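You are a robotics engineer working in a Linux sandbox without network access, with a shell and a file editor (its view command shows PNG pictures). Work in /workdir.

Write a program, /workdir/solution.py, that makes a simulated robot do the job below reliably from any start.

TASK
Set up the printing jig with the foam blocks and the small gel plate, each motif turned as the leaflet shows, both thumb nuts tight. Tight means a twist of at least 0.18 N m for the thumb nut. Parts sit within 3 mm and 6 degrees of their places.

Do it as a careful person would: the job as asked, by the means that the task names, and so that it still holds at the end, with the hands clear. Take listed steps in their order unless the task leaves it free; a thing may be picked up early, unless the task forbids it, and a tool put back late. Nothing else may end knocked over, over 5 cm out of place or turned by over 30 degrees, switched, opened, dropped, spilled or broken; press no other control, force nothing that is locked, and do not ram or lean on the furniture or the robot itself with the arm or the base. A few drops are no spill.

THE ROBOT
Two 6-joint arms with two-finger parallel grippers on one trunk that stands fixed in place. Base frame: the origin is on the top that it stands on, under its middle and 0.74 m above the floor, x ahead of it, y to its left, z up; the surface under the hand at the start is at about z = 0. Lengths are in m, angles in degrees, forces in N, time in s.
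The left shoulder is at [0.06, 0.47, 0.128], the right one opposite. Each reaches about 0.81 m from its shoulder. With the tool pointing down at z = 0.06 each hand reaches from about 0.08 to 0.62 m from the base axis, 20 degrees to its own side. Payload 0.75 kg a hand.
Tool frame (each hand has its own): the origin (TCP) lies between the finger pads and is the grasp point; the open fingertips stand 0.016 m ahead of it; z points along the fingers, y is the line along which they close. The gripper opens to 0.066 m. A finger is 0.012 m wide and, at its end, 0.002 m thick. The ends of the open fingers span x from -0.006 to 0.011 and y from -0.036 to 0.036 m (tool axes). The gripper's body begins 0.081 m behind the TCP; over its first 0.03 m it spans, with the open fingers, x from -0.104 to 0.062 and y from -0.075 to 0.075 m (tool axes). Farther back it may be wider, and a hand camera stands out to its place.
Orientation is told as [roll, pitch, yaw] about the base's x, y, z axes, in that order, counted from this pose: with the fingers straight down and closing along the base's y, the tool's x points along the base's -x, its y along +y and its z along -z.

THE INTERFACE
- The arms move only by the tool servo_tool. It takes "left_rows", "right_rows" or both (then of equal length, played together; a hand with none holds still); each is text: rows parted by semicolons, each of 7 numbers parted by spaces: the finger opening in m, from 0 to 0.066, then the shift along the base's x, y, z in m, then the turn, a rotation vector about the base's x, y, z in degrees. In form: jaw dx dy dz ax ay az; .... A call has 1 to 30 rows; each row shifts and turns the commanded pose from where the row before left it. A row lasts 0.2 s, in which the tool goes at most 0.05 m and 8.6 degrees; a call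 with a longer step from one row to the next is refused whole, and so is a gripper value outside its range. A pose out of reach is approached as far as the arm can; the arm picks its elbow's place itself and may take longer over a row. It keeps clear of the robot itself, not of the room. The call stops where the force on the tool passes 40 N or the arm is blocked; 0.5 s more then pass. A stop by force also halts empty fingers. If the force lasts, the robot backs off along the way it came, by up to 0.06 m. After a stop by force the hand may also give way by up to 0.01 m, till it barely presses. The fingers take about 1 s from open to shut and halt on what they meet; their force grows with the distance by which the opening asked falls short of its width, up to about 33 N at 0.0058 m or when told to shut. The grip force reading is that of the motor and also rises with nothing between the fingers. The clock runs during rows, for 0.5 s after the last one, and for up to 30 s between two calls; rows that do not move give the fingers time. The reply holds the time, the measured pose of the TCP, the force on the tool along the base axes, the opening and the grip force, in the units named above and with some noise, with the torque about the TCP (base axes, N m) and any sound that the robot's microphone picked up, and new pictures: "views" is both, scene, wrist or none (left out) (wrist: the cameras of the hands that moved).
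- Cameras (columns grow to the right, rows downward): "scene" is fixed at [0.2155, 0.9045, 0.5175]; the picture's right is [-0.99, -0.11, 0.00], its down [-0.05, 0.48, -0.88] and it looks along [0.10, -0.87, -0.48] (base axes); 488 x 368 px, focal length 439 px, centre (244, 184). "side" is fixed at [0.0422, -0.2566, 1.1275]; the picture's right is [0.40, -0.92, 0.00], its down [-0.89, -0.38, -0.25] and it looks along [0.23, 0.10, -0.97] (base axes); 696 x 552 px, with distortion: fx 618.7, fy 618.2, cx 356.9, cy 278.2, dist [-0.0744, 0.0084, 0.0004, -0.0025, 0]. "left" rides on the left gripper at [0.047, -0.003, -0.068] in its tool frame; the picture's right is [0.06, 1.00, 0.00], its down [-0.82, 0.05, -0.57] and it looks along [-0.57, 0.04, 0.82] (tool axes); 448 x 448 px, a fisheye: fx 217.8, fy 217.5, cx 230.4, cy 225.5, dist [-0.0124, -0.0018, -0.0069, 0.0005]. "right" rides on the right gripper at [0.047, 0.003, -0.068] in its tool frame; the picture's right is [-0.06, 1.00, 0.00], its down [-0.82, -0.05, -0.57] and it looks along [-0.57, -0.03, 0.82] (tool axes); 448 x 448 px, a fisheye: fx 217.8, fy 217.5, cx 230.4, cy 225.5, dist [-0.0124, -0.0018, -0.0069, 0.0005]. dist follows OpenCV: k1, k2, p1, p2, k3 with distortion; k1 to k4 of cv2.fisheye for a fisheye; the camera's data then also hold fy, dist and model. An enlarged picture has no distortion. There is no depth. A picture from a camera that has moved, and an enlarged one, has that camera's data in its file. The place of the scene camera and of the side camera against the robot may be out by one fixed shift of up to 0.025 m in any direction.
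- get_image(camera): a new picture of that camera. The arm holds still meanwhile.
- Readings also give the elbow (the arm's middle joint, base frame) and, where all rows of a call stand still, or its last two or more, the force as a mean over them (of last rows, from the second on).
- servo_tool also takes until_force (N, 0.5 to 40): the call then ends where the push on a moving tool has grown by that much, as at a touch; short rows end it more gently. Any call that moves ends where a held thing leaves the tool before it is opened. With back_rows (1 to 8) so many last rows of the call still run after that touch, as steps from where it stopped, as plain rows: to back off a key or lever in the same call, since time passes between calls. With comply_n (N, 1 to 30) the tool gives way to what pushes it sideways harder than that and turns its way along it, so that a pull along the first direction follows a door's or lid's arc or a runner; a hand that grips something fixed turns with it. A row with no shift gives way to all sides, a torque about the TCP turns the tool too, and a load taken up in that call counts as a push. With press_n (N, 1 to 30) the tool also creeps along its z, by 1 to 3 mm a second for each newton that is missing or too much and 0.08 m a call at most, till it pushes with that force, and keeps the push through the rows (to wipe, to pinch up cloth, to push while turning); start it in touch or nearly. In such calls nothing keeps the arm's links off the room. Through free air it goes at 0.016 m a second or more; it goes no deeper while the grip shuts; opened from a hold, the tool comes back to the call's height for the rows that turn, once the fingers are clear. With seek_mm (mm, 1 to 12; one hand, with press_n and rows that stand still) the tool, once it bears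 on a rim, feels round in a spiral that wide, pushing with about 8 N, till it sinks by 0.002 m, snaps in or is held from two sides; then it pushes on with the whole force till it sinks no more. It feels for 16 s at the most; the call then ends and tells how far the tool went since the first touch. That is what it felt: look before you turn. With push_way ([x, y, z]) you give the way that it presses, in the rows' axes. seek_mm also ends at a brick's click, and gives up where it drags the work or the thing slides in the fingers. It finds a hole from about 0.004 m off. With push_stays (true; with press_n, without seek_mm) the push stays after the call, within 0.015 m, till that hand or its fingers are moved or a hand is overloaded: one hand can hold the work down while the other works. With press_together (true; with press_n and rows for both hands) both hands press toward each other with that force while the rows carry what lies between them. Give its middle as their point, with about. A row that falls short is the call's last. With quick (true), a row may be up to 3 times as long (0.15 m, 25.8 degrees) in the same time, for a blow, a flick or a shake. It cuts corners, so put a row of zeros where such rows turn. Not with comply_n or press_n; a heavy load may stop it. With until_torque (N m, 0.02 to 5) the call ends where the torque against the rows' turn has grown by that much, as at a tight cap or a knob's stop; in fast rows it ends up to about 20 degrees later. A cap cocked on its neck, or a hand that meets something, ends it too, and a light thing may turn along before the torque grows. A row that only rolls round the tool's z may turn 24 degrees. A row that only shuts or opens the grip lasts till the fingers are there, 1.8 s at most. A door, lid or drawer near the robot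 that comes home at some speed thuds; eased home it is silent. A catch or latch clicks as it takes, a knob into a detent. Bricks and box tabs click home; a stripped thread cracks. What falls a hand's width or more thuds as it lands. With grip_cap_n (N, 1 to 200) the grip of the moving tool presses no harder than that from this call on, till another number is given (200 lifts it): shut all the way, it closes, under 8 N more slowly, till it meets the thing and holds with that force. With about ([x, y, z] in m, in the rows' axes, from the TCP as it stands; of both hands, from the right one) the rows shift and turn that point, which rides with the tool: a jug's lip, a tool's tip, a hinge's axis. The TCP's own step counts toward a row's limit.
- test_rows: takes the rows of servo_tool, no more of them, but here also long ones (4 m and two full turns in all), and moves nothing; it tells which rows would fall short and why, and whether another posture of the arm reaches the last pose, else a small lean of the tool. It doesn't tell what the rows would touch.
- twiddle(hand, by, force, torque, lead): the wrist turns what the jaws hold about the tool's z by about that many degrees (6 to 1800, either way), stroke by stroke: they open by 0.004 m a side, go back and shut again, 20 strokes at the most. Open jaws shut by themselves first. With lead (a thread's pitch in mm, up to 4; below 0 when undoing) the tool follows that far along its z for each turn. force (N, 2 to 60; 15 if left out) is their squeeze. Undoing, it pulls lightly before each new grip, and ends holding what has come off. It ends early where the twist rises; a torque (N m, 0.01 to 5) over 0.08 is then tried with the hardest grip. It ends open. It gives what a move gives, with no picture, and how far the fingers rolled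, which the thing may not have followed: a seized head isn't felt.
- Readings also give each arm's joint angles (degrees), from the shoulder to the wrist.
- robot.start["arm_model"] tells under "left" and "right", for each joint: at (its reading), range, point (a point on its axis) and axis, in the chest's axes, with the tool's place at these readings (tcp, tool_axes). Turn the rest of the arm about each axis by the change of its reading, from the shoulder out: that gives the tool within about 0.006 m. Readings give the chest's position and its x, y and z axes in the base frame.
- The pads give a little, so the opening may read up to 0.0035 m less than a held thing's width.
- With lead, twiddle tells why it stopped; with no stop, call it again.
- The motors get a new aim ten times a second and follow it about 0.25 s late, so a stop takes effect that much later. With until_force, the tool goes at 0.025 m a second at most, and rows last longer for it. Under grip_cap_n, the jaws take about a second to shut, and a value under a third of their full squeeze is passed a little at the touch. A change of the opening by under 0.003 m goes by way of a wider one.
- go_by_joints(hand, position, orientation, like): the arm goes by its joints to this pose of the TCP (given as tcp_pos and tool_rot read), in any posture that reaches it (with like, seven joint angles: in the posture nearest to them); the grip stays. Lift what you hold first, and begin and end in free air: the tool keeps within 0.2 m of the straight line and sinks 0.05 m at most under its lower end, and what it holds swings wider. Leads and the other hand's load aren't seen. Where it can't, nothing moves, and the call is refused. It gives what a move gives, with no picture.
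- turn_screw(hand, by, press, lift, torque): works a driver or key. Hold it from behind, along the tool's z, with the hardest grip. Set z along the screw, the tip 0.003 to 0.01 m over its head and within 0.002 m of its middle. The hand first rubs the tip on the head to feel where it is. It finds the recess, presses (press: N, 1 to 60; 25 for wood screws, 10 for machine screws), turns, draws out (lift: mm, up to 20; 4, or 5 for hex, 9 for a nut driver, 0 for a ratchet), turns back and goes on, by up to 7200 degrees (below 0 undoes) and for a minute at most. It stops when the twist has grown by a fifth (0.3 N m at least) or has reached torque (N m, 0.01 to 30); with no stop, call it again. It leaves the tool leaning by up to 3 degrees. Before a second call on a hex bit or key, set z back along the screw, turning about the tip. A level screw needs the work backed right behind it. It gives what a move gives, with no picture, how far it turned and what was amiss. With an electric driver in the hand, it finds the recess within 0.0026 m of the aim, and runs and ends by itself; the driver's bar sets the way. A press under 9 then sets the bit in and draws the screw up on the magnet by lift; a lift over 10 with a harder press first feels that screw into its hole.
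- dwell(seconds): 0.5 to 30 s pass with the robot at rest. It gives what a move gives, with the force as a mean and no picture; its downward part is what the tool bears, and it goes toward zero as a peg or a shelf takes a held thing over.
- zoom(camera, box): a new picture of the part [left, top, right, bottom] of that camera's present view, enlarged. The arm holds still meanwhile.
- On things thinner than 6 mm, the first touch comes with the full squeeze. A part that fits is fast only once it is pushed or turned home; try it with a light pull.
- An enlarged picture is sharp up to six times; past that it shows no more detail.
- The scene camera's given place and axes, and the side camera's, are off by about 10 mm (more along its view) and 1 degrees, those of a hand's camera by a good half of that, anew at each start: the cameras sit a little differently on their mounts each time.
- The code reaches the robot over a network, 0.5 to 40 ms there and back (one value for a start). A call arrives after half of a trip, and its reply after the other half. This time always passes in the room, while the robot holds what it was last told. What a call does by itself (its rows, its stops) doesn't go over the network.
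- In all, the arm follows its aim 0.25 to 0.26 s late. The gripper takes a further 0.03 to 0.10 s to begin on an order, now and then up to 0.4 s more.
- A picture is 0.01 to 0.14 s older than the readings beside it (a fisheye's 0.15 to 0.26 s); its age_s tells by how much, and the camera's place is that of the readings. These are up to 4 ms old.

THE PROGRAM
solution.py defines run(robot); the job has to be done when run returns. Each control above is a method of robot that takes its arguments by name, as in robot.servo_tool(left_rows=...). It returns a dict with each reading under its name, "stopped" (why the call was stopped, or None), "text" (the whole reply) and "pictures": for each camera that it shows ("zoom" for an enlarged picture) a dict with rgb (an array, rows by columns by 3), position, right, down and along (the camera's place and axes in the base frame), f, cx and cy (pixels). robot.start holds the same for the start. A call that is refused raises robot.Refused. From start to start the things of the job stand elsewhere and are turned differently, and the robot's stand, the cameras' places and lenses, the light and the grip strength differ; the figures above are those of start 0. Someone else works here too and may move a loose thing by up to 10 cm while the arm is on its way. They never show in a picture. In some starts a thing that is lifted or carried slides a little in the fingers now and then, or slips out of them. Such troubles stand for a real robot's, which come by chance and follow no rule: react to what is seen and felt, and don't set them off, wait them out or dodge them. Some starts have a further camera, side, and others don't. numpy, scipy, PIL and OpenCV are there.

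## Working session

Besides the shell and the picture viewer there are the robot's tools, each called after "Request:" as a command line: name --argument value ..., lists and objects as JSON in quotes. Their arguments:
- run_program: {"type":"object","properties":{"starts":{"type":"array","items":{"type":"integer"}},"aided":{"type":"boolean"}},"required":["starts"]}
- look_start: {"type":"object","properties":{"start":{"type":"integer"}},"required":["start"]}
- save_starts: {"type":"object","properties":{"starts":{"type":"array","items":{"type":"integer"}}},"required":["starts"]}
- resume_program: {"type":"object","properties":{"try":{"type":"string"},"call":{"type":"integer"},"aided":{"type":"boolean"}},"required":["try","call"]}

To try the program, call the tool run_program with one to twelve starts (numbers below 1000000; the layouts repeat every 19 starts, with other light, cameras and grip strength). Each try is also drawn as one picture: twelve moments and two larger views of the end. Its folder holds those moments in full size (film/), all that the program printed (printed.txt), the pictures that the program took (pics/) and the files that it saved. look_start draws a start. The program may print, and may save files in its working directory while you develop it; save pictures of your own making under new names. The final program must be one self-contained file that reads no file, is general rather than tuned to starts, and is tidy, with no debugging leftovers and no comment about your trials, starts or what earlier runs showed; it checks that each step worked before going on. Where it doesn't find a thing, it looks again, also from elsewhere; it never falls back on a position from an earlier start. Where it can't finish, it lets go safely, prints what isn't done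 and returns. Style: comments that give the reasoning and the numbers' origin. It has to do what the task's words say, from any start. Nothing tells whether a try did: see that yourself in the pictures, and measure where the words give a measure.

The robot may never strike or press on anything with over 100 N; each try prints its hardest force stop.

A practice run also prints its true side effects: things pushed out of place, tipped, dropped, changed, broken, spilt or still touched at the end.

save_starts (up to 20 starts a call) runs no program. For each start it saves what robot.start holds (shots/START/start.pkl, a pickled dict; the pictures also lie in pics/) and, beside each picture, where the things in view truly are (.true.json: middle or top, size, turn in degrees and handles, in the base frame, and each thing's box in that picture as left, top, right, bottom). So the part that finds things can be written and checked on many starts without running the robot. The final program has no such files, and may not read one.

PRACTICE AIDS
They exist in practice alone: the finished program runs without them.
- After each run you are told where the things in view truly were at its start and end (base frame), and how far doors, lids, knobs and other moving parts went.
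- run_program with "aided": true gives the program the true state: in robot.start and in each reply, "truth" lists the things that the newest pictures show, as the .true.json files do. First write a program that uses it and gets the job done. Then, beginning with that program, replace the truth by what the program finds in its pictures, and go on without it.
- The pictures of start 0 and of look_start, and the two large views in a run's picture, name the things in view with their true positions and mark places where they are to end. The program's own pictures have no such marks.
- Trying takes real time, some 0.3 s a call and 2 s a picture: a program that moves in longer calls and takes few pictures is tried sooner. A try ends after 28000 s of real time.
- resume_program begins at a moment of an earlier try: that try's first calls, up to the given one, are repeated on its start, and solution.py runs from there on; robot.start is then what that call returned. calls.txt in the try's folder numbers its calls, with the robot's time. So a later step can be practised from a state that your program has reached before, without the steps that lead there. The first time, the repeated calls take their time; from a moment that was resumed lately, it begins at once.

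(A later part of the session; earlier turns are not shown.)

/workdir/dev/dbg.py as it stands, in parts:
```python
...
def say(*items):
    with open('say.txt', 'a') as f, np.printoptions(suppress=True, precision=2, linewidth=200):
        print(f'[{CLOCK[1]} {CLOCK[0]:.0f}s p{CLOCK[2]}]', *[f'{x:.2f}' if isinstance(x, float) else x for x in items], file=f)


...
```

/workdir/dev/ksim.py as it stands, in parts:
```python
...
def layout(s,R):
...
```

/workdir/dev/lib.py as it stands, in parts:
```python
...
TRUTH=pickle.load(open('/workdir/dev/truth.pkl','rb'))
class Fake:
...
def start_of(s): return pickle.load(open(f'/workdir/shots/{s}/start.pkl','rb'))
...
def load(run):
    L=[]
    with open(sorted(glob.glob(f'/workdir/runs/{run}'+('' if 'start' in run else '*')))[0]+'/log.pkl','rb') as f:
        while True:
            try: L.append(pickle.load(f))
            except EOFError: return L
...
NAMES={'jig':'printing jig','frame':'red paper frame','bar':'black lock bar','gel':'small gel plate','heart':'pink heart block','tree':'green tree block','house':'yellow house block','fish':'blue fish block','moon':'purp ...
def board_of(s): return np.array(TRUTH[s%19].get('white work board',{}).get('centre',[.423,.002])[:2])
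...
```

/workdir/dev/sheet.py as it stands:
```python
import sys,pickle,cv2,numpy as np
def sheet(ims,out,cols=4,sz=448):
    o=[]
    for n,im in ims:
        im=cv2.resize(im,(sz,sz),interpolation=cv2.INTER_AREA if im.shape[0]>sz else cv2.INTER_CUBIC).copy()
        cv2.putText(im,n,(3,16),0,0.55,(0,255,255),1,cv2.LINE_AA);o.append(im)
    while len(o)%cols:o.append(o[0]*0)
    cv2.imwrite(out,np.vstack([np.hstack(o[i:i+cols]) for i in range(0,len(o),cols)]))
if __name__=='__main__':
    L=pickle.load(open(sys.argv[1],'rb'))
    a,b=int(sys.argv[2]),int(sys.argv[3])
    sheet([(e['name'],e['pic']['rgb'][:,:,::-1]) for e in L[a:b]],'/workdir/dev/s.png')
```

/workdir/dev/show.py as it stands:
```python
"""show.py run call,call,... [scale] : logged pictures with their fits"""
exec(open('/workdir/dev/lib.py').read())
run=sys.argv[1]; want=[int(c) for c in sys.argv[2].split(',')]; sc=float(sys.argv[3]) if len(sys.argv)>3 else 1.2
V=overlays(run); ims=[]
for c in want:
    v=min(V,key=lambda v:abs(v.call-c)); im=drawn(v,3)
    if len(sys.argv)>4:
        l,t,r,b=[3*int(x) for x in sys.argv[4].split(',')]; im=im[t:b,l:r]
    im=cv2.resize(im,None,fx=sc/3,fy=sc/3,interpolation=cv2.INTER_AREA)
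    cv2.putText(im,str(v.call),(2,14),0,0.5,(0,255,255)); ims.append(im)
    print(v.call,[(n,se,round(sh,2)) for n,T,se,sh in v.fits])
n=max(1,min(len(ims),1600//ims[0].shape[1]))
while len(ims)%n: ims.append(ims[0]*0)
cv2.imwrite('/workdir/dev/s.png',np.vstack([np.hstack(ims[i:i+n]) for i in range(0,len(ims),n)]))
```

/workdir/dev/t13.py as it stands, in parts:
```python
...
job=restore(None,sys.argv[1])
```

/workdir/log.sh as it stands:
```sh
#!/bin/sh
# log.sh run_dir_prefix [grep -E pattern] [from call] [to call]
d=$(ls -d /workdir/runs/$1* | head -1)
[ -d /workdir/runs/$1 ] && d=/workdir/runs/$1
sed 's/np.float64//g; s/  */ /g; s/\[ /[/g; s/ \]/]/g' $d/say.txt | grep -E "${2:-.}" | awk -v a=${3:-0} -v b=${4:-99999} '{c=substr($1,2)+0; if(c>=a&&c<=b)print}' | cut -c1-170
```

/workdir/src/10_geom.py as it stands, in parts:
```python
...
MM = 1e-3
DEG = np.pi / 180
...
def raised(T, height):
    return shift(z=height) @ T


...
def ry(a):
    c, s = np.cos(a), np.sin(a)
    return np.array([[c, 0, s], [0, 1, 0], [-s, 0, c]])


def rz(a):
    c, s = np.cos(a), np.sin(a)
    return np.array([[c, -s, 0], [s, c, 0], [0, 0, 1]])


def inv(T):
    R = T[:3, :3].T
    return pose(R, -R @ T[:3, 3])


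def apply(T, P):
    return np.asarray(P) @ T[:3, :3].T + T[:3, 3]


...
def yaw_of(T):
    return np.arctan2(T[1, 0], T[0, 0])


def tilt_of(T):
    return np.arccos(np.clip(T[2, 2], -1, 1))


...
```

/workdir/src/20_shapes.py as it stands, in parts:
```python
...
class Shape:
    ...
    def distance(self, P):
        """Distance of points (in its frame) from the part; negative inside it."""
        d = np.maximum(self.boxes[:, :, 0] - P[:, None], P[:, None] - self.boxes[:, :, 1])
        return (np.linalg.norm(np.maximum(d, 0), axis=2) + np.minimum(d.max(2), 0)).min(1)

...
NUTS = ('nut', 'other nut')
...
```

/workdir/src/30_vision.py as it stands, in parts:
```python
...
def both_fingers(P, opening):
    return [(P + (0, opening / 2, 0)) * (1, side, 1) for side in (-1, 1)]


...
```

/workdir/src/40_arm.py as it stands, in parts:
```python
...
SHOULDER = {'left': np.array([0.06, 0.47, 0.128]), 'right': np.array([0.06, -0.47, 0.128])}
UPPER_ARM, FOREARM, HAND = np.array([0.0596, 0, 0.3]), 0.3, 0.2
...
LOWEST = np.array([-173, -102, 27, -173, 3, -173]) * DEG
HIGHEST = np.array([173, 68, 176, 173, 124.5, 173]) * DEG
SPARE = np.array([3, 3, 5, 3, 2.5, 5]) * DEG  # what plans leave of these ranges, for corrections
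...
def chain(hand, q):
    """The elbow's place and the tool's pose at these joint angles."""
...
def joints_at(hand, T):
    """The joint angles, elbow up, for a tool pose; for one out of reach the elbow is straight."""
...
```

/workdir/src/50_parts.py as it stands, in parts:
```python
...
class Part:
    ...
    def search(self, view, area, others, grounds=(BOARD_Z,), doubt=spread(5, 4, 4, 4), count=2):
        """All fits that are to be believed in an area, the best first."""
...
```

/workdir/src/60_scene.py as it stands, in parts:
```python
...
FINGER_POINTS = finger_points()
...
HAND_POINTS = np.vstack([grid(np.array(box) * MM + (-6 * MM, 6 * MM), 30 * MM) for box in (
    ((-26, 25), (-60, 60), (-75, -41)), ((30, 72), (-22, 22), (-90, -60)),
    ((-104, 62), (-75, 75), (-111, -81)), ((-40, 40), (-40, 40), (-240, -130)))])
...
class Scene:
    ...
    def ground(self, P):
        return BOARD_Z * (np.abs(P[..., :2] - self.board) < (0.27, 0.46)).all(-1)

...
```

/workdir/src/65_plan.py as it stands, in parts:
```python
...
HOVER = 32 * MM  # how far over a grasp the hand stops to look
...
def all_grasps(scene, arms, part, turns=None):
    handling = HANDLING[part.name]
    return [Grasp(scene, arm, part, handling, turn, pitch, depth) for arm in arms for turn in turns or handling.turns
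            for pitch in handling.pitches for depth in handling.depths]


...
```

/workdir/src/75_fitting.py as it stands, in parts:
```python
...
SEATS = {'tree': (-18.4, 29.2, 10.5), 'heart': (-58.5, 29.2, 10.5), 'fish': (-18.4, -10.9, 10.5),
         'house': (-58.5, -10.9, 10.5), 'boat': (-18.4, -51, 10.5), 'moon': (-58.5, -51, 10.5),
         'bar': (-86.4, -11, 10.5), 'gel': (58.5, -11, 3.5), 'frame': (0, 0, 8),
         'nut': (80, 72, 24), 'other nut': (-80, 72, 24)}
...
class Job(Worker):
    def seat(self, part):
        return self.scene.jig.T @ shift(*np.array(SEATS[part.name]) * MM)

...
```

```bash
cd /workdir && python3 dev/show.py 031_start41 154,159,166 1.15; cat dev/lib.py | head -70; python3 - <<'E'
exec(open('/workdir/dev/lib.py').read())
print(TRUTH[3][NAMES['bar']], board_of(3))
for s in range(19): 
    t=TRUTH[s][NAMES['bar']]; print(s, np.round(t['centre'],3), round(t['yaw']), round(t['tilt']), board_of(s))
E
```

```text
154 [('bar', 122, np.float64(0.81))]
159 [('bar', 86, np.float64(0.84)), ('jig', 127, np.float64(0.75))]
166 [('bar', 122, np.float64(0.72))]
import glob,pickle,sys,time,os
def log(*a): pass
for _f in sorted(glob.glob('/workdir/src/[1-8]*.py')): exec(compile(open(_f).read(),_f,'exec'))
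np.set_printoptions(suppress=True,precision=2,linewidth=190)
sys.path.insert(0,'/workdir/dev')
from sheet import sheet
TRUTH=pickle.load(open('/workdir/dev/truth.pkl','rb'))
class Fake:
    def __init__(s,start): s.start=start
def start_of(s): return pickle.load(open(f'/workdir/shots/{s}/start.pkl','rb'))
def canvas(v,sc=2,mask=True):
    im=v.rgb[:,:,::-1].copy()
    if mask: im[v.clear==0]=im[v.clear==0]//2+np.uint8([60,0,0])
    return cv2.resize(im,None,fx=sc,fy=sc,interpolation=cv2.INTER_CUBIC)
def draw(im,v,shape,T,col=(0,255,0)):
    sc=im.shape[0]/v.rgb.shape[0]
    P=shape.edges((inv(T)@v.eye)[:3,3])[0]
    for u in v.pixels(apply(T,P)):
        if np.all(np.abs(u)<3000): cv2.circle(im,tuple(int(a) for a in np.round(((u+0.5)*sc-0.5)*8)),6,col,-1,cv2.LINE_AA,3)
    return im
def load(run):
    L=[]
    with open(sorted(glob.glob(f'/workdir/runs/{run}'+('' if 'start' in run else '*')))[0]+'/log.pkl','rb') as f:
        while True:
            try: L.append(pickle.load(f))
            except EOFError: return L
def view_of(e,cal=None):
    hand,p,q,w,off,mount,white=e[3:10]
    a=Arm.__new__(Arm);a.hand,a.q,a.width,a.offsets,a.mount,a.white=hand,q,w,off,mount,white
    if cal: a.offsets,a.mount=cal
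    v=a.view(dict(p,rgb=cv2.imdecode(p['rgb'],1)));v.arm=a;v.call=e[2];return v
def views(run): return [view_of(e) for e in load(run) if e[0]=='picture']
NAMES={'jig':'printing jig','frame':'red paper frame','bar':'black lock bar','gel':'small gel plate','heart':'pink heart block','tree':'green tree block','house':'yellow house block','fish':'blue fish block','moon':'purple moon block','boat':'orange boat block'}
def board_of(s): return np.array(TRUTH[s%19].get('white work board',{}).get('centre',[.423,.002])[:2])
def overlays(run,sc=3):
    """pictures with the fits logged after them"""
    out=[];P=make_parts()
    for e in load(run):
        if e[0]=='picture': v=view_of(e);v.fits=[];out.append(v)
        if e[0]=='stud': out[-1].fits.append(('stud',)+tuple(e[4]))
        if e[0] in('locate','hold') and e[5]: out[-1].fits.append((e[3],)+tuple(e[5]))
    return out
def drawn(v,sc=3):
    im=canvas(v,sc,False);P=make_parts()
    for n,T,se,sh in v.fits: draw(im,v,STUD if n=='stud' else P[n].shape,T,(0,255,0) if n!='jig' else (255,255,0))
    return im
def crop(v,c,im,r=45):
    k=im.shape[0]/448;u=(v.pixels(np.array(c))*k).astype(int);r=int(r*k);im=cv2.copyMakeBorder(im,r,r,r,r,0);return im[max(u[1],0):u[1]+2*r,max(u[0],0):u[0]+2*r]
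{'name': 'black lock bar', 'centre': [0.377, 0.472, 0.01], 'size': [0.016, 0.118, 0.02], 'yaw': 41.0, 'tilt': 0, 'foot_top_z': [0.0, 0.021], 'box': [247, 345, 257, 375]} [ 0.47 -0.05]
0 [0.28 0.35 0.02] 100 0 [ 0.47 -0.05]
1 [0.16 0.27 0.02] 50 0 [0.42 0.  ]
2 [0.41 0.4  0.02] -73 0 [0.47 0.  ]
3 [0.38 0.47 0.01] 41 0 [ 0.47 -0.05]
4 [0.38 0.38 0.02] 58 0 [ 0.47 -0.05]
5 [0.38 0.37 0.02] -93 0 [ 0.47 -0.05]
6 [0.28 0.38 0.02] -111 0 [ 0.47 -0.05]
7 [0.32 0.22 0.02] 87 0 [ 0.47 -0.05]
8 [0.27 0.42 0.01] 115 9 [ 0.47 -0.05]
9 [0.48 0.46 0.01] 86 0 [ 0.47 -0.05]
10 [0.24 0.27 0.02] -153 0 [ 0.47 -0.05]
11 [0.25 0.17 0.02] 125 0 [ 0.47 -0.05]
12 [0.36 0.15 0.02] -88 0 [0.42 0.  ]
13 [0.46 0.46 0.02] -168 6 [0.42 0.  ]
14 [0.3  0.35 0.02] 177 0 [0.47 0.  ]
15 [0.28 0.45 0.02] 73 0 [0.42 0.  ]
16 [0.38 0.39 0.02] 81 0 [ 0.47 -0.05]
17 [0.37 0.39 0.02] 13 0 [0.42 0.  ]
18 [0.51 0.32 0.02] 59 0 [ 0.47 -0.05]
```

View /workdir/dev/s.png

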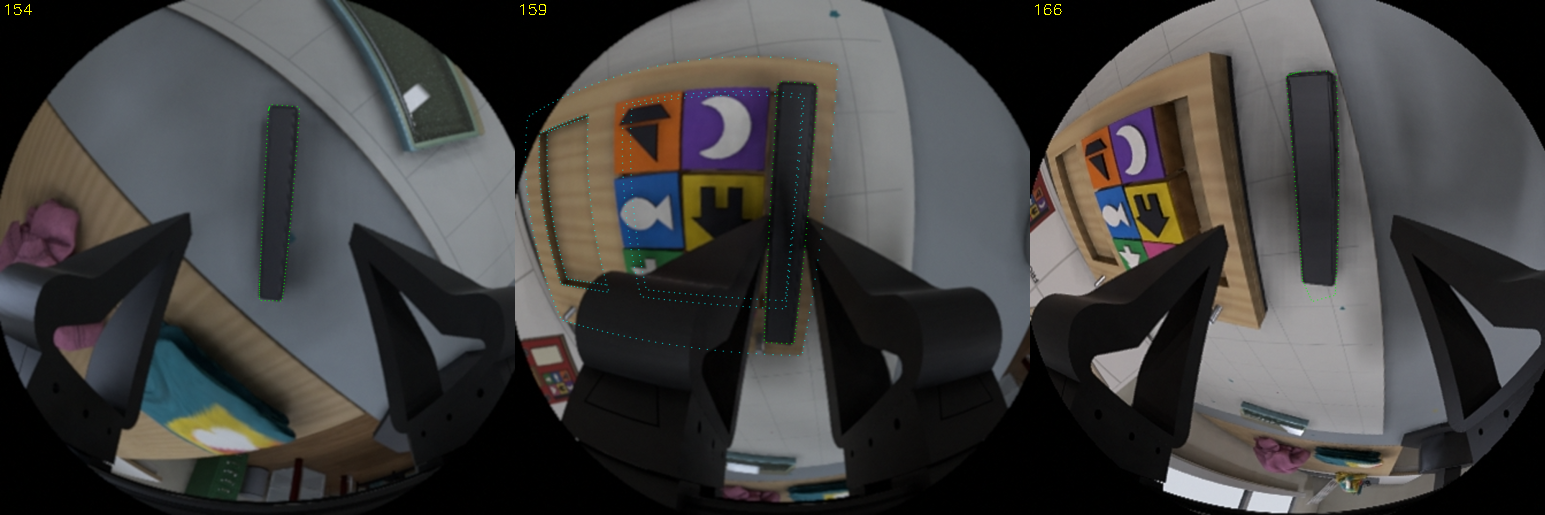

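```bash
cd /workdir && python3 - <<'E'
import glob,re,collections
n=collections.Counter();ev=[]
for d in sorted(glob.glob('runs/02[5-9]_start*')+glob.glob('runs/031_start*')):
    try: L=open(d+'/say.txt').read().replace('np.float64','').splitlines()
    except: continue
    first=False
    for l in L:
        if '] grip ' in l: first=True
        m=re.search(r'\] hold (other nut|\w+) (\d+) \(?([\d.]+)\)? \[(.*?)\] \[(.*?)\] tip in part \[(.*?)\]',l)
        if m:
            p=m[1];r=[float(x) for x in m[4].split()];t=[float(x) for x in m[5].split()];tip=[float(x) for x in m[6].split()]
            n[p]+=first;first=False
            if max(map(abs,t))>2.8 or max(map(abs,r))>6: ev.append((d[5:],l.split(']')[0],p,m[3],r,t,tip[2]))
        if 'left the tool' in l and 'SETBACK' in l or 'slipped out' in l: ev.append((d[5:],l[:90]))
print(n)
for e in ev: print(*e)
E
```

```text
Counter({'frame': 56, 'other nut': 48, 'gel': 43, 'nut': 37, 'bar': 33, 'tree': 32, 'house': 32, 'boat': 32, 'heart': 31, 'fish': 30, 'moon': 30})
025_start1 [315 627s p64 nut 0.76 [0.5, -0.03, -0.0] [-0.27, 0.13, -3.01] -3.97
028_start0 [159 342s p41] SETBACK stopped in row 8 (left hand): the held thing left the tool; the com
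028_start0 [170 363s p43] SETBACK stopped in row 8 (left hand): the held thing left the tool; the com
028_start0 [182 388s p46 moon 0.75 [6.03, -0.26, 0.86] [-0.3, -1.87, -3.95] -0.1
028_start0 [203 416s p50] SETBACK stopped in row 8 (left hand): the held thing left the tool; the com
028_start0 [237 485s p55] SETBACK stopped in row 8 (left hand): the held thing left the tool; the com
028_start0 [285 566s p62] SETBACK stopped in row 13 (right hand): the held thing left the tool; the c
028_start14 [164 324s p43 bar 0.86 [1.69, -0.05, 0.03] [0.55, -0.91, -4.06] -2.01
028_start14 [188 365s p47 gel 0.64 [0.45, 0.08, 0.15] [0.38, -0.68, -2.89] -4.6
028_start16 [72 184s p27 heart 0.83 [-0.12, -2.72, 0.04] [-0.98, -0.02, -5.59] -4.28
028_start16 [195 382s p50 gel 0.65 [1.23, -0.04, 0.17] [-0.42, -0.63, -7.02] 0.21
028_start2 [55 155s p24 tree 0.85 [1.34, 0.08, 0.16] [0.64, -0.08, -3.6] -5.3
028_start2 [72 180s p28 heart 0.85 [0.03, -0.06, 0.0] [0.59, 0.55, -4.91] 0.18
028_start2 [91 205s p32 fish 0.84 [1.4, 0.16, 0.02] [0.58, 0.33, -2.96] -5.89
028_start3 [162 354s p42] SETBACK stopped in row 24 (left hand): the held thing left the tool; the co
028_start3 [194 414s p48 bar 0.84 [2.98, -0.11, 0.13] [0.8, -2.13, -4.18] -1.29
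029_start20 [164 339s p45] SETBACK stopped in row 8 (left hand): the held thing left the tool; the com
029_start22 [90 221s p31 fish 0.86 [-3.76, 0.05, 0.07] [0.17, 1.08, -4.46] -2.38
029_start22 [177 384s p47] SETBACK stopped in row 8 (left hand): the held thing left the tool; the com
029_start22 [187 398s p49] SETBACK stopped in row 8 (left hand): the held thing left the tool; the com
029_start22 [294 617s p64 frame 0.83 [-1.81, 3.58, -0.21] [-0.3, -0.26, -4.27] 13.0
029_start22 [596 1137s p100 nut 0.55 [-0.55, 0.58, -0.03] [-2.98, -4.61, -1.2] -0.77
029_start22 [597 1140s p100] SETBACK stopped in row 10 (right hand): the held thing left the tool; the
029_start22 [613 1176s p104 nut 0.65 [0.07, 0.63, 0.0] [-3.78, 2.62, 2.04] -10.05
029_start25 [148 321s p42 bar 0.80 [-5.07, 0.09, 0.22] [-0.2, 0.97, -2.92] -1.63
029_start30 [192 416s p47] SETBACK stopped in row 8 (right hand): the held thing left the tool; the co
029_start31 [78 194s p28 heart 0.80 [-0.4, 0.71, -0.2] [-0.16, 0.07, -3.38] -6.37
029_start31 [122 275s p37 boat 0.82 [-0.13, 0.21, 0.2] [0.26, 0.03, -4.41] -3.51
029_start31 [136 302s p39] SETBACK stopped in row 21 (left hand): the held thing left the tool; the co
031_start38 [96 244s p31 fish 0.85 [-0.87, 0.15, 0.13] [-0.08, 0.15, -8.28] 0.52
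031_start38 [225 490s p60] SETBACK stopped in row 8 (left hand): the held thing left the tool; the com
031_start41 [92 226s p31 fish 0.84 [1.02, -0.06, 0.38] [-0.0, 0.6, -2.88] -3.54
031_start41 [159 363s p43 bar 0.84 [3.77, -0.02, 0.15] [-0.09, -1.27, -4.73] 0.01
031_start41 [160 365s p43] SETBACK stopped in row 4 (left hand): the held thing left the tool; the com
031_start43 [107 260s p35 house 0.81 [-0.01, -1.79, 0.17] [0.46, 0.46, -3.09] -2.08
031_start43 [172 374s p46] SETBACK stopped in row 8 (left hand): the held thing left the tool; the com
031_start47 [144 331s p42 bar 0.85 [-2.62, 0.08, 0.03] [-0.13, 0.42, -3.1] -1.73
031_start47 [165 376s p45 gel 0.69 [0.96, -0.16, 0.38] [-0.23, 0.96, -3.18] 1.06
031_start47 [172 390s p46 gel 0.64 [-14.07, 0.52, -0.83] [-0.2, -3.17, -0.94] 1.72
031_start47 [187 429s p48] SETBACK stopped in row 22 (right hand): the held thing left the tool; the c
031_start54 [218 461s p53 nut 0.56 [-0.83, 0.16, 0.01] [0.32, 2.42, -3.56] -3.56
031_start55 [85 221s p30] SETBACK stopped in row 18 (left hand): the held thing left the tool; the com
031_start55 [108 264s p36 house 0.79 [0.9, 0.26, 0.06] [0.0, 0.01, -4.36] -0.22
031_start55 [179 397s p49 gel 0.68 [0.27, 1.0, -0.29] [0.5, 0.67, -5.15] 3.27
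031_start55 [268 564s p65 frame 0.27 [0.02, -4.88, 2.53] [2.87, 1.27, 0.88] 1.54
031_start55 [270 566s p66 frame 0.23 [0.35, -3.96, 0.39] [2.42, 3.17, 1.15] 0.01
031_start55 [282 593s p68 frame 0.83 [-0.08, 2.07, -2.31] [-1.24, -3.1, -4.92] 3.93
031_start55 [323 678s p78 frame 0.82 [-0.04, 5.22, -0.18] [-0.77, 0.05, -4.37] 8.91
031_start55 [358 754s p85 frame 0.82 [1.16, 5.58, 3.88] [5.08, 0.45, -1.7] 3.18
031_start55 [361 762s p86 frame 0.83 [-0.68, 0.53, -3.49] [-4.15, -0.04, -1.98] 6.02
```

```bash
cd /workdir && ./log.sh 031_start51 'frame|board|SETB' | head -12; cat dev/t13.py; cat dev/t15.py; grep FAIL /tmp/ksim1.txt | cut -c1-175; python3 - <<'E'
exec(open('/workdir/dev/lib.py').read())
for s in range(19): 
    t=TRUTH[s][NAMES['frame']];j=TRUTH[s][NAMES['jig']]; print(s, 'frame',np.round(t['centre'],3), round(t['yaw']), round(t['tilt']), 'jig',np.round(j['centre'][:2],3), round(j['yaw']), board_of(s), [np.round(n['centre'][:2],2).tolist() for n in TRUTH[s]['nuts']])
E
```

```text
[46 107s p22] board [428. 6.]
[46 107s p22] spot frame 5 (array([208.16, -271.94, 16.85]), -145, 2, (0.84))
[116 266s p35] SETBACK the left arm fell short
[120 276s p36] SETBACK the left arm fell short
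[195 411s p48] plan frame ('right', 180, -10, 14) 25.24 True
[198 419s p49] seen frame [-0.03 0.17 0.37] [0.58 -0.23 1.56] tilt 2.36 z 18.39 None
[200 429s p50] spot frame 1 (array([207.76, -271.88, 18.45]), -145, 2, (0.84))
[200 429s p50] SETBACK no grasp brings the frame to its place
[202 437s p51] spot frame 1 (array([207.68, -271.68, 18.33]), -145, 2, (0.84))
[202 437s p51] SETBACK no grasp brings the frame to its place
[204 442s p52] spot frame 1 (array([207.69, -271.62, 18.51]), -145, 2, (0.84))
[204 442s p52] SETBACK no grasp brings the frame to its place
exec(open('/workdir/dev/lib.py').read())
exec(open('/workdir/dev/dbg.py').read().split('class Counted')[1].split('def state_of')[1].join(['def state_of','']))
CLOCK=[0,0,0]
def say(*a): print(*a)
job=restore(None,sys.argv[1])
import sys
exec(open('/workdir/dev/t13.py').read())
p=job.scene.parts[sys.argv[2]]
g,T,final=plan(job.scene,job.arms,p,job.seat(p),[shift(x*MM,y*MM) for x,y,*_ in WAYS_IN.get(p.name,())[:1]])
arm=g.arm; goal=raised(p.T@g.G,HOVER)
start=PARK[arm.hand] if arm not in job.busy else arm.tool
print('q start',joints_at(arm.hand,start)/DEG,'goal',(joints_at(arm.hand,goal)-arm.offsets)/DEG, 'room',job.room_at(arm,start,OPEN)/MM,job.room_at(arm,goal,OPEN)/MM)
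for stops in job.routes(arm,start,goal):
    ways=[arm.way(A,B) for A,B in zip([start]+stops,stops+[goal])]
    print([None if w is None else round(min(job.room_at(arm,T,OPEN) for T in w)/MM) for w in ways], stops[0][2,3].round(3),stops[-1][2,3].round(3))
20 FAIL other nut: no grasp brings the other nut to its place at [ 0.46 -0.55  0.02] jig [0.38 0.02] -90 board [0.47 0.  ] ['r0:332'] room 7 elbow 30 relays 0 47s 10 ['no gras
27 FAIL gel: made up at [0.44 0.1  0.02] jig [0.29 0.  ] -74 board [0.47 0.  ] [] room 16 elbow 28 relays 0 79s 8 ['the left arm has no clear way to [ 0.28 -0.06  0.07]', 'the
41 FAIL nut: no grasp brings the nut to its place at [ 0.53 -0.29  0.02] jig [ 0.24 -0.04] 153 board [ 0.42 -0.05] [] room 11 elbow 33 relays 0 76s 10 ['no grasp brings the nu
43 FAIL moon: no grasp brings the moon to its place at [0.52 0.24 0.03] jig [0.22 0.  ] 129 board [0.42 0.  ] [] room 5 elbow 44 relays 0 107s 10 ['no grasp brings the moon to
50 FAIL frame: no grasp brings the frame to its place at [ 0.21 -0.27  0.02] jig [ 0.33 -0.  ] -90 board [0.42 0.  ] [] room 11 elbow 28 relays 0 58s 11 ['the left arm has no 
61 FAIL frame: no grasp brings the frame to its place at [ 0.43 -0.29  0.02] jig [0.38 0.  ] -9 board [0.47 0.  ] [] room 4 elbow 33 relays 0 44s 10 ['no grasp brings the fram
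64 FAIL frame: no grasp brings the frame to its place at [ 0.3  -0.47  0.02] jig [0.3  0.03] -68 board [0.42 0.  ] [] room 5 elbow 28 relays 0 50s 10 ['no grasp brings the fra
66 FAIL nut: no grasp brings the nut to its place at [ 0.52 -0.23  0.02] jig [0.3  0.01] 93 board [0.42 0.  ] [] room 5 elbow 32 relays 1 50s 10 ['no grasp brings the nut to i
69 FAIL frame: no grasp brings the frame to its place at [ 0.35 -0.29  0.02] jig [ 0.16 -0.07] 62 board [ 0.42 -0.05] [] room 10 elbow 34 relays 1 34s 11 ['calibration views 4
70 FAIL other nut: the right arm has no clear way to [ 0.19 -0.29  0.06] at [ 0.19 -0.29  0.02] jig [ 0.31 -0.  ] 85 board [0.42 0.  ] ['l0:332'] room 5 elbow 32 relays 2 63s 
79 FAIL frame: the right arm has no clear way to [ 0.36 -0.56  0.07] at [ 0.37 -0.49  0.02] jig [ 0.25 -0.04] 69 board [ 0.47 -0.05] [] room 12 elbow 29 relays 1 37s 10 ['the 
83 FAIL gel: made up at [0.32 0.   0.02] jig [ 0.18 -0.05] -90 board [ 0.42 -0.05] [] room 10 elbow 45 relays 1 24s 9 ['survey the left arm has no way to [0.41 0.08 0.23]', 't
95 FAIL gel: the left arm has no way to [ 0.3  -0.09  0.05] at [ 0.3  -0.08  0.05] jig [ 0.32 -0.03] -90 board [ 0.42 -0.05] [] room -0 elbow 26 relays 0 26s 10 ['the left arm
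96 FAIL frame: no grasp brings the frame to its place at [ 0.26 -0.27  0.02] jig [0.32 0.02] -13 board [0.42 0.  ] [] room 13 elbow 31 relays 0 38s 10 ['no grasp brings the fr
99 FAIL nut: no grasp stands the nut up at [ 0.31 -0.58  0.01] jig [ 0.29 -0.04] -163 board [ 0.47 -0.05] [] room 16 elbow 37 relays 0 17s 10 ['no grasp stands the nut up', 'n
102 FAIL other nut: the right arm has no clear way to [0.15 0.01 0.1 ] at [0.15 0.01 0.06] jig [ 0.23 -0.07] -3 board [ 0.42 -0.05] ['r0:332', 'r-10:332', 'r-10:332', 'r-10:33
106 FAIL frame: no grasp brings the frame to its place at [ 0.33 -0.25  0.02] jig [0.31 0.02] -29 board [0.42 0.  ] [] room 9 elbow 33 relays 0 36s 10 ['no grasp brings the fr
111 FAIL other nut: no grasp brings the other nut to its place at [ 0.29 -0.55  0.02] jig [ 0.3  -0.01] -90 board [0.42 0.  ] ['r0:332'] room 14 elbow 28 relays 0 32s 10 ['no 
112 FAIL gel: the left arm has no clear way to [ 0.31 -0.08  0.07] at [0.32 0.14 0.02] jig [ 0.33 -0.03] -90 board [ 0.42 -0.05] [] room 19 elbow 16 relays 0 25s 10 ['[ 56.5  
120 FAIL nut: no grasp stands the nut up at [ 0.32 -0.52  0.01] jig [ 0.33 -0.02] -90 board [0.47 0.  ] [] room 17 elbow 29 relays 0 14s 10 ['no grasp stands the nut up', 'no 
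121 FAIL other nut: no grasp brings the other nut to its place at [ 0.52 -0.28  0.02] jig [ 0.24 -0.08] 19 board [ 0.42 -0.05] ['r0:332'] room 9 elbow 31 relays 0 50s 10 ['no 
126 FAIL nut: no grasp brings the nut to its place at [ 0.44 -0.6   0.02] jig [ 0.31 -0.05] -77 board [ 0.42 -0.05] [] room 9 elbow 30 relays 0 31s 10 ['no grasp brings the nu
143 FAIL other nut: the right arm has no clear way to [0.16 0.04 0.1 ] at [0.16 0.04 0.06] jig [ 0.21 -0.06] -16 board [ 0.42 -0.05] ['r0:332', 'r-10:332', 'r-10:332', 'r-10:3
144 FAIL other nut: no grasp brings the other nut to its place at [ 0.48 -0.56  0.02] jig [0.35 0.01] 23 board [0.47 0.  ] ['l0:340'] room 16 elbow 31 relays 1 48s 10 ['no gra
155 FAIL gel: the left arm has no clear way to [ 0.29 -0.09  0.07] at [0.34 0.28 0.02] jig [ 0.31 -0.03] -90 board [ 0.42 -0.05] [] room 12 elbow 32 relays 0 23s 10 ['the left
158 FAIL frame: no grasp brings the frame to its place at [ 0.25 -0.23  0.02] jig [0.41 0.03] -90 board [0.47 0.  ] [] room 19 elbow 28 relays 0 31s 10 ['no grasp brings the f
162 FAIL frame: no grasp brings the frame to its place at [ 0.31 -0.39  0.02] jig [ 0.33 -0.04] -29 board [ 0.47 -0.05] [] room 15 elbow 28 relays 1 33s 10 ['no grasp brings t
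163 FAIL frame: no grasp brings the frame to its place at [ 0.22 -0.25  0.02] jig [0.35 0.02] -59 board [0.47 0.  ] [] room 17 elbow 30 relays 1 37s 10 ['no grasp brings the f
166 FAIL other nut: no grasp brings the other nut to its place at [ 0.57 -0.27  0.02] jig [ 0.37 -0.03] 73 board [ 0.47 -0.05] ['l0:332'] room 11 elbow 31 relays 4 44s 10 ['no
168 FAIL nut: no grasp brings the nut to its place at [ 0.56 -0.28  0.02] jig [ 0.35 -0.06] -90 board [ 0.47 -0.05] [] room 5 elbow 31 relays 0 29s 10 ['no grasp brings the nu
169 FAIL other nut: the left arm has no clear way to [0.28 0.47 0.2 ] at [ 0.56 -0.3   0.02] jig [ 0.23 -0.04] 157 board [ 0.47 -0.05] ['l5:248'] room 6 elbow 16 relays 0 38s 
193 FAIL other nut: no grasp brings the other nut to its place at [ 0.44 -0.56  0.02] jig [ 0.19 -0.01] -79 board [0.42 0.  ] ['r0:332'] room 3 elbow 30 relays 0 40s 10 ['no g
195 FAIL nut: no grasp brings the nut to its place at [ 0.58 -0.24  0.02] jig [ 0.27 -0.02] 50 board [ 0.47 -0.05] [] room 11 elbow 37 relays 0 26s 10 ['no grasp brings the nu
198 FAIL nut: no grasp brings the nut to its place at [ 0.53 -0.29  0.02] jig [ 0.33 -0.07] -90 board [ 0.42 -0.05] [] room 9 elbow 30 relays 1 36s 10 ['no grasp brings the nu
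0 frame [ 0.28 -0.36  0.03] -175 5 jig [ 0.3 -0.1] -177 [ 0.47 -0.05] [[0.5, -0.53], [0.5, -0.3]]
1 frame [ 0.29 -0.32  0.03] 171 3 jig [0.31 0.  ] -90 [0.42 0.  ] [[0.17, -0.16], [0.28, -0.51]]
2 frame [ 0.32 -0.27  0.02] 6 3 jig [ 0.35 -0.05] -175 [0.47 0.  ] [[0.24, -0.42], [0.51, -0.51]]
3 frame [ 0.38 -0.31  0.03] -90 0 jig [ 0.38 -0.06] -13 [ 0.47 -0.05] [[0.55, -0.29], [0.31, -0.52]]
4 frame [ 0.29 -0.32  0.03] -87 0 jig [ 0.23 -0.04] 80 [ 0.47 -0.05] [[0.45, -0.47], [0.5, -0.43]]
5 frame [ 0.25 -0.31  0.02] 109 5 jig [ 0.36 -0.05] -90 [ 0.47 -0.05] [[0.49, -0.27], [0.36, -0.5]]
6 frame [ 0.38 -0.31  0.03] -90 0 jig [ 0.36 -0.05] -90 [ 0.47 -0.05] [[0.52, -0.47], [0.28, -0.45]]
7 frame [ 0.35 -0.33  0.02] -170 3 jig [ 0.34 -0.05] -78 [ 0.47 -0.05] [[0.5, -0.55], [0.52, -0.46]]
8 frame [ 0.38 -0.31  0.03] -90 0 jig [ 0.29 -0.06] 98 [ 0.47 -0.05] [[0.25, -0.28], [0.45, -0.45]]
9 frame [ 0.38 -0.31  0.03] -90 0 jig [ 0.21 -0.07] -17 [ 0.47 -0.05] [[0.43, -0.16], [0.3, -0.46]]
10 frame [ 0.34 -0.53  0.02] -18 2 jig [ 0.36 -0.05] -90 [ 0.47 -0.05] [[0.22, -0.37], [0.24, -0.3]]
11 frame [ 0.38 -0.31  0.03] -90 0 jig [ 0.29 -0.07] -1 [ 0.47 -0.05] [[0.27, -0.45], [0.49, -0.56]]
12 frame [ 0.18 -0.25  0.02] -141 0 jig [0.25 0.01] 7 [0.42 0.  ] [[0.47, -0.41], [0.45, -0.27]]
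13 frame [ 0.2  -0.27  0.02] -145 2 jig [0.31 0.  ] -90 [0.42 0.  ] [[0.43, -0.43], [0.47, -0.34]]
14 frame [ 0.38 -0.26  0.03] -90 0 jig [ 0.39 -0.  ] -71 [0.47 0.  ] [[0.56, -0.24], [0.26, -0.41]]
15 frame [ 0.2  -0.28  0.02] -12 2 jig [0.31 0.  ] -90 [0.42 0.  ] [[0.41, -0.19], [0.42, -0.44]]
16 frame [ 0.38 -0.31  0.03] -90 0 jig [ 0.36 -0.05] -90 [ 0.47 -0.05] [[0.48, -0.53], [0.4, -0.56]]
17 frame [ 0.17 -0.27  0.02] -166 4 jig [0.22 0.01] -109 [0.42 0.  ] [[0.43, -0.23], [0.44, -0.52]]
18 frame [ 0.51 -0.45  0.02] 44 3 jig [ 0.36 -0.05] -90 [ 0.47 -0.05] [[0.25, -0.41], [0.25, -0.32]]
```

```bash
cd /workdir && cat > dev/why.py <<'E'
"""why.py SEED|STATE PART : why each grasp fails"""
import sys
if sys.argv[1].isdigit():
    sys.argv=[sys.argv[0],sys.argv[1],sys.argv[2]]
    exec(open('/workdir/dev/ksim.py').read().split("if __name__")[0])
    s=int(sys.argv[1]);R=np.random.RandomState(s);job=Job(Fake(start_of(s%19)));sc=job.scene=layout(s,R)
    for a in job.arms: a.offsets=R.randn(6)*[.5,.5,.5,1.5,1.5,1.5]*DEG
    if os.path.exists(f'/tmp/ks_{s}.pkl'):
        for n,T in pickle.load(open(f'/tmp/ks_{s}.pkl','rb')).items():
            sc.parts[n].T=T
        for n in SEATS:
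            if n==sys.argv[2]: break
            sc.parts[n].T=job.seat(sc.parts[n]);sc.fitted.append(sc.parts[n])
else:
    exec(open('/workdir/dev/t13.py').read());sc=job.scene
p=sc.parts[sys.argv[2]]
def blocker(arm,T,opening,*but):
    q = joints_at(arm.hand, T)
    upper_end = SHOULDER[arm.hand] + rz(q[0]) @ ry(q[1]) @ (0, 0, UPPER_ARM[2])
    forearm = np.linspace(chain(arm.hand, q)[0], apply(T, (0, 0, -HAND)), 7)
    G=dict(finger=apply(T,np.vstack(both_fingers(FINGER_POINTS, opening))),hand=apply(T,HAND_POINTS),upper=(upper_end-(0,.055,0))[None],fore=forearm-(.035,0,0))
    O=list(zip(['robot','walls','rails','leaflet'],sc.fixed))+[(n,(o.shape,o.T)) for n,o in sc.parts.items() if o.T is not None and o not in but]
    r=[(sh.distance(apply(inv(P),pts)).min(),g,n) for g,pts in G.items() for n,(sh,P) in O]+[((pts[:,2]-sc.ground(pts)).min(),g,'ground') for g,pts in G.items()]
    d,g,n=min(r);return f'{g}/{n} {d/MM:.0f}'
def why(g,T):
    tool=T@g.G
    for h in(0,HOVER+5*MM):
        q=joints_at(g.arm.hand,raised(tool,h))-g.arm.offsets
        bad=np.flatnonzero((q<LOWEST+SPARE)|(q>HIGHEST-SPARE))
        if len(bad): return f'q{bad[0]}={q[bad[0]]/DEG:.0f}'+'^'*(h>0)
    return blocker(g.arm,tool,g.width+5*MM,p)+' ^'+blocker(g.arm,raised(tool,HOVER),g.width+5*MM,p)
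if __name__=='__main__':
  print(p.T[:3,3],yaw_of(p.T)/DEG,tilt_of(p.T)/DEG,'board',sc.board,'jig',sc.jig.T[:2,3],yaw_of(sc.jig.T)/DEG)
  for g in all_grasps(sc,job.arms,p):
    a,b=why(g,p.T),why(g,job.seat(p))
    if not(a.startswith('q2') and (b.startswith('q2') or p.name in NUTS)): print(g.label,a,'|',b if p.name not in NUTS else '')
E
python3 dev/why.py $(ls runs/031_start51/state_8*) frame; for s in 96 106 158; do python3 dev/why.py $s frame | grep -v left; done
```

```text
[ 0.21 -0.27  0.02] -144.86950006703654 2.197047142119939 board [0.43 0.01] jig [0.32 0.  ] -89.37967627409223
('left', 0, -40, 14) q1=75 | finger/jig 8 ^finger/jig 34
('left', 0, -30, 14) q1=73 | finger/jig 8 ^finger/jig 34
('left', 0, -20, 14) q1=72 | finger/jig 8 ^finger/jig 34
('left', 0, -10, 14) q1=72 | finger/jig 9 ^finger/jig 34
('left', 0, 0, 14) q1=72 | q2=31^
('left', 0, 10, 14) q1=73 | q1=68
('left', 0, 20, 14) q1=73 | q1=69
('left', 0, 30, 14) q1=75 | q1=71
('left', 0, 40, 14) q1=76 | q1=73
('left', 180, -40, 14) q1=76 | q1=73
('left', 180, -30, 14) q1=74 | q1=71
('left', 180, -20, 14) q1=73 | q1=69
('left', 180, -10, 14) q1=72 | q1=68
('left', 180, 0, 14) q1=72 | finger/jig 9 ^finger/jig 35
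('left', 180, 10, 14) q1=72 | finger/jig 9 ^finger/jig 34
('left', 180, 20, 14) q1=73 | finger/jig 8 ^finger/jig 34
('left', 180, 30, 14) q1=73 | finger/jig 8 ^finger/jig 34
('left', 180, 40, 14) q1=75 | finger/jig 8 ^finger/jig 35
('right', 0, -40, 14) q5=-179 | q1=72
('right', 0, -30, 14) q5=-179 | q1=70
('right', 0, -20, 14) q5=-179 | q1=68
('right', 0, -10, 14) q5=-179 | q1=67
('right', 0, 0, 14) q5=-178 | q2=28^
('right', 0, 10, 14) q5=-177 | finger/jig 9 ^finger/jig 34
('right', 0, 20, 14) q5=-175 | finger/jig 8 ^finger/jig 34
('right', 0, 30, 14) q5=-169 | finger/jig 8 ^finger/jig 34
('right', 0, 40, 14) upper/walls -17 ^upper/walls -48 | finger/jig 8 ^finger/jig 34
('right', 180, -40, 14) upper/walls -18 ^upper/walls -46 | finger/jig 8 ^finger/jig 34
('right', 180, -30, 14) upper/walls -12 ^upper/walls -33 | finger/jig 8 ^finger/jig 34
('right', 180, -20, 14) upper/walls 0 ^upper/walls -17 | finger/jig 8 ^finger/jig 34
('right', 180, -10, 14) finger/rails 9 ^upper/walls 2 | finger/jig 9 ^finger/jig 34
('right', 180, 0, 14) finger/rails 9 ^upper/walls 22 | q2=19^
('right', 180, 10, 14) finger/rails 10 ^finger/rails 39 | q1=67
('right', 180, 20, 14) finger/rails 9 ^finger/rails 39 | q1=69
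('right', 180, 30, 14) finger/rails 9 ^finger/rails 38 | q1=70
('right', 180, 40, 14) finger/rails 9 ^finger/rails 39 | q1=72Traceback (most recent call last):
  File "/workdir/dev/why.py", line 5, in <module>
    exec(open('/workdir/dev/ksim.py').read().split("if __name__")[0])
    ~~~~^^^^^^^^^^^^^^^^^^^^^^^^^^^^^^^^^^^^^^^^^^^^^^^^^^^^^^^^^^^^^
  File "<string>", line 3
    exec(open('/workdir/dev/t6.py').read().split("
                                                 ^
SyntaxError: unterminated string literal (detected at line 3)
Traceback (most recent call last):
  File "/workdir/dev/why.py", line 5, in <module>
    exec(open('/workdir/dev/ksim.py').read().split("if __name__")[0])
    ~~~~^^^^^^^^^^^^^^^^^^^^^^^^^^^^^^^^^^^^^^^^^^^^^^^^^^^^^^^^^^^^^
  File "<string>", line 3
    exec(open('/workdir/dev/t6.py').read().split("
                                                 ^
SyntaxError: unterminated string literal (detected at line 3)
Traceback (most recent call last):
  File "/workdir/dev/why.py", line 5, in <module>
    exec(open('/workdir/dev/ksim.py').read().split("if __name__")[0])
    ~~~~^^^^^^^^^^^^^^^^^^^^^^^^^^^^^^^^^^^^^^^^^^^^^^^^^^^^^^^^^^^^^
  File "<string>", line 3
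    exec(open('/workdir/dev/t6.py').read().split("
                                                 ^
SyntaxError: unterminated string literal (detected at line 3)
```

```bash
cd /workdir && sed -i "s|.read().split(\"if __name__\")\[0\])\$|.read().rsplit(\"if __name__\",1)[0])|" dev/why.py && for s in 96 106 158; do python3 dev/why.py $s frame | grep -v left | cut -c1-110; done; OMP_NUM_THREADS=1 python3 dev/ksim.py 102 | tail -5; ./log.sh 031_start50 'nut|screw|SETB|STUD' 300 | tail -32 | head -14
```

```text
[ 0.25 -0.27  0.02] -75.30545376031938 0.0 board [0.42 0.  ] jig [0.32 0.02] -12.671113295028837
('right', 0, -40, 14) finger/ground 18 ^finger/ground 50 | q1=71
('right', 0, -30, 14) finger/ground 18 ^finger/ground 50 | q1=69
('right', 0, -20, 14) finger/ground 18 ^finger/ground 50 | q1=68
('right', 0, -10, 14) finger/ground 18 ^finger/ground 50 | q1=67
('right', 0, 0, 14) finger/ground 19 ^finger/ground 51 | q1=67
('right', 0, 10, 14) finger/ground 18 ^finger/ground 50 | q1=67
('right', 0, 20, 14) finger/ground 18 ^finger/ground 50 | q1=68
('right', 0, 30, 14) finger/ground 18 ^finger/ground 50 | q1=70
('right', 0, 40, 14) hand/rails 14 ^hand/rails 44 | q1=72
('right', 180, -40, 14) finger/ground 18 ^finger/ground 50 | q1=71
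('right', 180, -30, 14) finger/ground 18 ^finger/ground 50 | q1=70
('right', 180, -20, 14) finger/ground 18 ^finger/ground 50 | q1=68
('right', 180, -10, 14) finger/ground 18 ^finger/ground 50 | q1=67
('right', 180, 0, 14) finger/ground 19 ^finger/ground 51 | q1=67
('right', 180, 10, 14) finger/ground 18 ^finger/ground 50 | q1=67
('right', 180, 20, 14) finger/ground 18 ^finger/ground 50 | q1=68
('right', 180, 30, 14) finger/ground 18 ^finger/ground 50 | q1=69
('right', 180, 40, 14) hand/rails 14 ^hand/jig 34 | q1=71
[ 0.33 -0.25  0.02] 178.38936297963625 0.0 board [0.42 0.  ] jig [0.31 0.02] -29.214321540375096
('right', 0, -40, 14) finger/ground 18 ^finger/rails 47 | q1=71
('right', 0, -30, 14) finger/ground 18 ^finger/rails 47 | q1=70
('right', 0, -20, 14) finger/ground 18 ^finger/rails 47 | q1=68
('right', 0, -10, 14) finger/ground 18 ^finger/rails 47 | q1=67
('right', 0, 0, 14) finger/ground 19 ^finger/rails 48 | q1=67
('right', 0, 10, 14) finger/ground 18 ^finger/rails 47 | q1=67
('right', 0, 20, 14) finger/ground 18 ^upper/walls 38 | q1=68
('right', 0, 30, 14) finger/ground 18 ^upper/walls 27 | q1=70
('right', 0, 40, 14) hand/other nut 3 ^upper/walls 22 | q1=72
('right', 180, -40, 14) finger/ground 18 ^upper/walls 22 | q1=71
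('right', 180, -30, 14) finger/ground 18 ^upper/walls 29 | q1=69
('right', 180, -20, 14) finger/ground 18 ^upper/walls 41 | q1=68
('right', 180, -10, 14) finger/ground 18 ^finger/rails 47 | q1=67
('right', 180, 0, 14) finger/ground 19 ^finger/rails 48 | q1=67
('right', 180, 10, 14) finger/ground 18 ^finger/rails 47 | q1=68
('right', 180, 20, 14) finger/ground 18 ^finger/rails 47 | q1=68
('right', 180, 30, 14) finger/ground 18 ^finger/rails 47 | q1=70
('right', 180, 40, 14) finger/ground 19 ^finger/rails 48 | q1=72
[ 0.25 -0.23  0.02] -164.05340385734394 0.0 board [0.47 0.  ] jig [0.4  0.03] -90.0
('right', 0, -40, 14) finger/ground 18 ^finger/ground 50 | q1=72
('right', 0, -30, 14) finger/ground 18 ^finger/ground 50 | q1=71
('right', 0, -20, 14) finger/ground 18 ^finger/ground 50 | q1=69
('right', 0, -10, 14) finger/ground 18 ^finger/ground 50 | q1=68
('right', 0, 0, 14) finger/ground 19 ^upper/walls 46 | q1=67
('right', 0, 10, 14) finger/ground 18 ^upper/walls 25 | q1=67
('right', 0, 20, 14) finger/ground 18 ^upper/walls 4 | q2=22
('right', 0, 30, 14) upper/walls 11 ^upper/walls -14 | finger/tree 8 ^hand/leaflet 28
('right', 0, 40, 14) hand/robot 0 ^upper/walls -24 | hand/leaflet -5 ^hand/leaflet 14
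('right', 180, -40, 14) upper/walls 9 ^upper/walls -23 | finger/tree 8 ^hand/leaflet 32
('right', 180, -30, 14) upper/walls 13 ^upper/walls -10 | finger/tree 8 ^finger/tree 34
('right', 180, -20, 14) finger/ground 18 ^upper/walls 8 | q1=68
('right', 180, -10, 14) finger/ground 18 ^upper/walls 29 | q1=67
('right', 180, 0, 14) finger/ground 19 ^upper/walls 50 | q1=67
('right', 180, 10, 14) finger/ground 18 ^finger/ground 50 | q1=68
('right', 180, 20, 14) finger/ground 18 ^finger/ground 50 | q1=69
('right', 180, 30, 14) finger/ground 18 ^finger/ground 50 | q1=71
('right', 180, 40, 14) hand/rails 17 ^hand/rails 45 | q1=73
screw ('right', 0, -10, 8) 332
SETBACK the right arm has no clear way to [0.15 0.01 0.1 ]
screw ('right', 0, -10, 8) 332
SETBACK the right arm has no clear way to [0.15 0.01 0.1 ]
FAIL other nut: the right arm has no clear way to [0.15 0.01 0.1 ] at [0.15 0.01 0.06] jig [ 0.23 -0.07] -3 board [ 0.42 -0.05]
[379 723s p60] plan other nut ('right', 0, 0, 8) 3.50 True
[383 736s p61] doubt other nut 44 0.83
[383 736s p61] seen other nut [0.47 0.27 -0.] [-0.56 -0.78 0.69] tilt 0.00 z 22.88 0.04
[389 752s p62] hold other nut 30 0.66 [0.06 0.13 -0.] [1.14 -0.68 -0.97] tip in part [-1.12 0.67 -5.52] w 23.60
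[409 775s p62] ON STUD -0.70 0 [0.95 0.37 9.75] [0.08 0.43 6.76] [-0.61 -2.74 4.26]
[413 781s p62] screw ('right', 0, -5, 8) 332
[436 820s p63] SETBACK the right arm has no clear way to [0.152 0.067 0.095]
[436 820s p63] screw ('right', 0, -5, 8) 332
[436 820s p63] SETBACK the right arm has no clear way to [0.152 0.067 0.096]
[436 820s p63] screw ('right', 0, -5, 8) 332
[436 820s p63] SETBACK the right arm has no clear way to [0.152 0.067 0.096]
[436 820s p63] screw ('right', 0, -5, 8) 332
[436 820s p63] SETBACK the right arm has no clear way to [0.152 0.067 0.096]
[436 820s p63] screw ('right', 0, -5, 8) 332
```

```bash
cd /workdir && ./log.sh 031_start56 . 395 431 | cut -c1-150; ./log.sh 031_start51 . 104 122; for s in 99 120; do python3 dev/why.py $s nut | head -1; done
```

```text
[395 745s p61] turn 220 M 0.475 net 0.365 q5 52.22 [-0.97 0.04 -1.44] 23.50
[399 752s p62] NUT 44 0.71 [-0.29 0.17 -0.3] [0.12 -0.1] expected 0.00
[399 752s p62] plan other nut ('right', 0, 0, 8) 69.50 [240. 20. 22.]
[401 761s p63] doubt other nut 44 0.84
[401 761s p63] seen other nut [-0.27 -0.36 -0.] [1.16 0.79 0.62] tilt 0.00 z 21.14 0.04
[404 766s p63] grip [1.37 -1.03 -1.16] width 24.30
[406 771s p64] hold other nut 31 0.67 [-0.1 0.15 0.] [0.56 -1.22 -0.23] tip in part [-1.97 1.23 -6.6] w 24.30
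[409 776s p64] plan other nut ('left', 0, -5, 8) 44.50 True
[412 785s p65] doubt other nut 44 0.82
[412 785s p65] seen other nut [0. 0. -0.03] [1.13 -1.03 -0.3] tilt 0.00 z 21.70 0.04
[414 790s p65] settle [0.09 -0.42 1.68]
[416 793s p65] grip [-0.25 0.36 -0.05] width 24.20
[418 796s p66] hold other nut 31 0.74 [-0. 1.48 0.] [-0.14 -0.61 0.04] tip in part [1.36 0.61 -7.91] w 24.20
[418 796s p66] stud 2 0.46 [0.15 0. -0.]
[420 798s p67] hold other nut 31 0.76 [-0.09 0.9 0.01] [0.31 -0.13 -0.23] tip in part [1.18 0.75 -7.67] w 24.20
[420 798s p67] stud 2 0.44 [0.12 0.03 -0.]
[422 800s p68] hold other nut 33 0.73 [-0.02 0.74 0.] [-0.33 0.06 0.42] tip in part [1.61 0.7 -8.06] w 24.20
[422 800s p68] doubt jig 483 0.70
[422 800s p68] stud 12 0.66 [-0.07 -0.52 -0.]
[423 802s p68] settle [0.32 -0.27 2.75]
[424 802s p68] settle [-0.45 0.97 -1.29]
[425 803s p68] settle [0.43 -0.13 -1.17]
[429 808s p68] HEARD heard: thud, thud, thud, thud
[429 808s p68] STOPPED stopped in row 3 (left hand): the force on the tool passed its limit at 40 N (the readings are from after the stop); the comman
[429 808s p68] SETBACK stopped in row 3 (left hand): the force on the tool passed its limit at 40 N (the readings are from after the stop); the comman
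[104 248s p33] at [-3. 3. 13.5] -> [-3.11 1.88 11.76] [-0.15 0.3 -0.02] drop 8.25
[105 249s p33] at [4. 2.5 13.5] -> [1.84 2.04 12.05] [-0.39 0.7 -0.11] drop 8.25
[106 250s p33] at [2. 2. -2.] -> [1.48 2.06 8.92] [-0.16 0.31 -0.13] drop 8.25
[109 253s p34] PLACED house [-0.33 0.6 2.9] [2.88 5.65 1.3]
[111 257s p34] poke [-58.5 -10.9 6.5] -> [-58.15 -9.56 12.]
[112 258s p34] plan boat ('left', 90, 0, 8.5) 3.40 True
[114 263s p35] seen boat [-0.36 -0.4 -0.07] [-1.3 -1.1 0.96] tilt 0.23 z 25.84 0.05
[116 266s p35] STOPPED the left arm fell short
[116 266s p35] SETBACK the left arm fell short
[116 266s p35] plan boat ('left', 270, 0, 8.5) 7.59 True
[119 275s p36] seen boat [0.39 1.11 0.] [0.14 0.07 0.3] tilt 0.97 z 26.14 0.05
[120 276s p36] STOPPED the left arm fell short
[120 276s p36] SETBACK the left arm fell short
[120 276s p36] plan boat ('left', 90, 10, 8.5) 18.61 True
[ 0.31 -0.58  0.01] -90.0 90.0 board [ 0.47 -0.05] jig [ 0.29 -0.04] -163.18954061749682
[ 0.32 -0.52  0.01] -90.0 90.0 board [0.47 0.  ] jig [ 0.33 -0.02] -90.0Exception ignored on flushing sys.stdout:
BrokenPipeError: [Errno 32] Broken pipe
```

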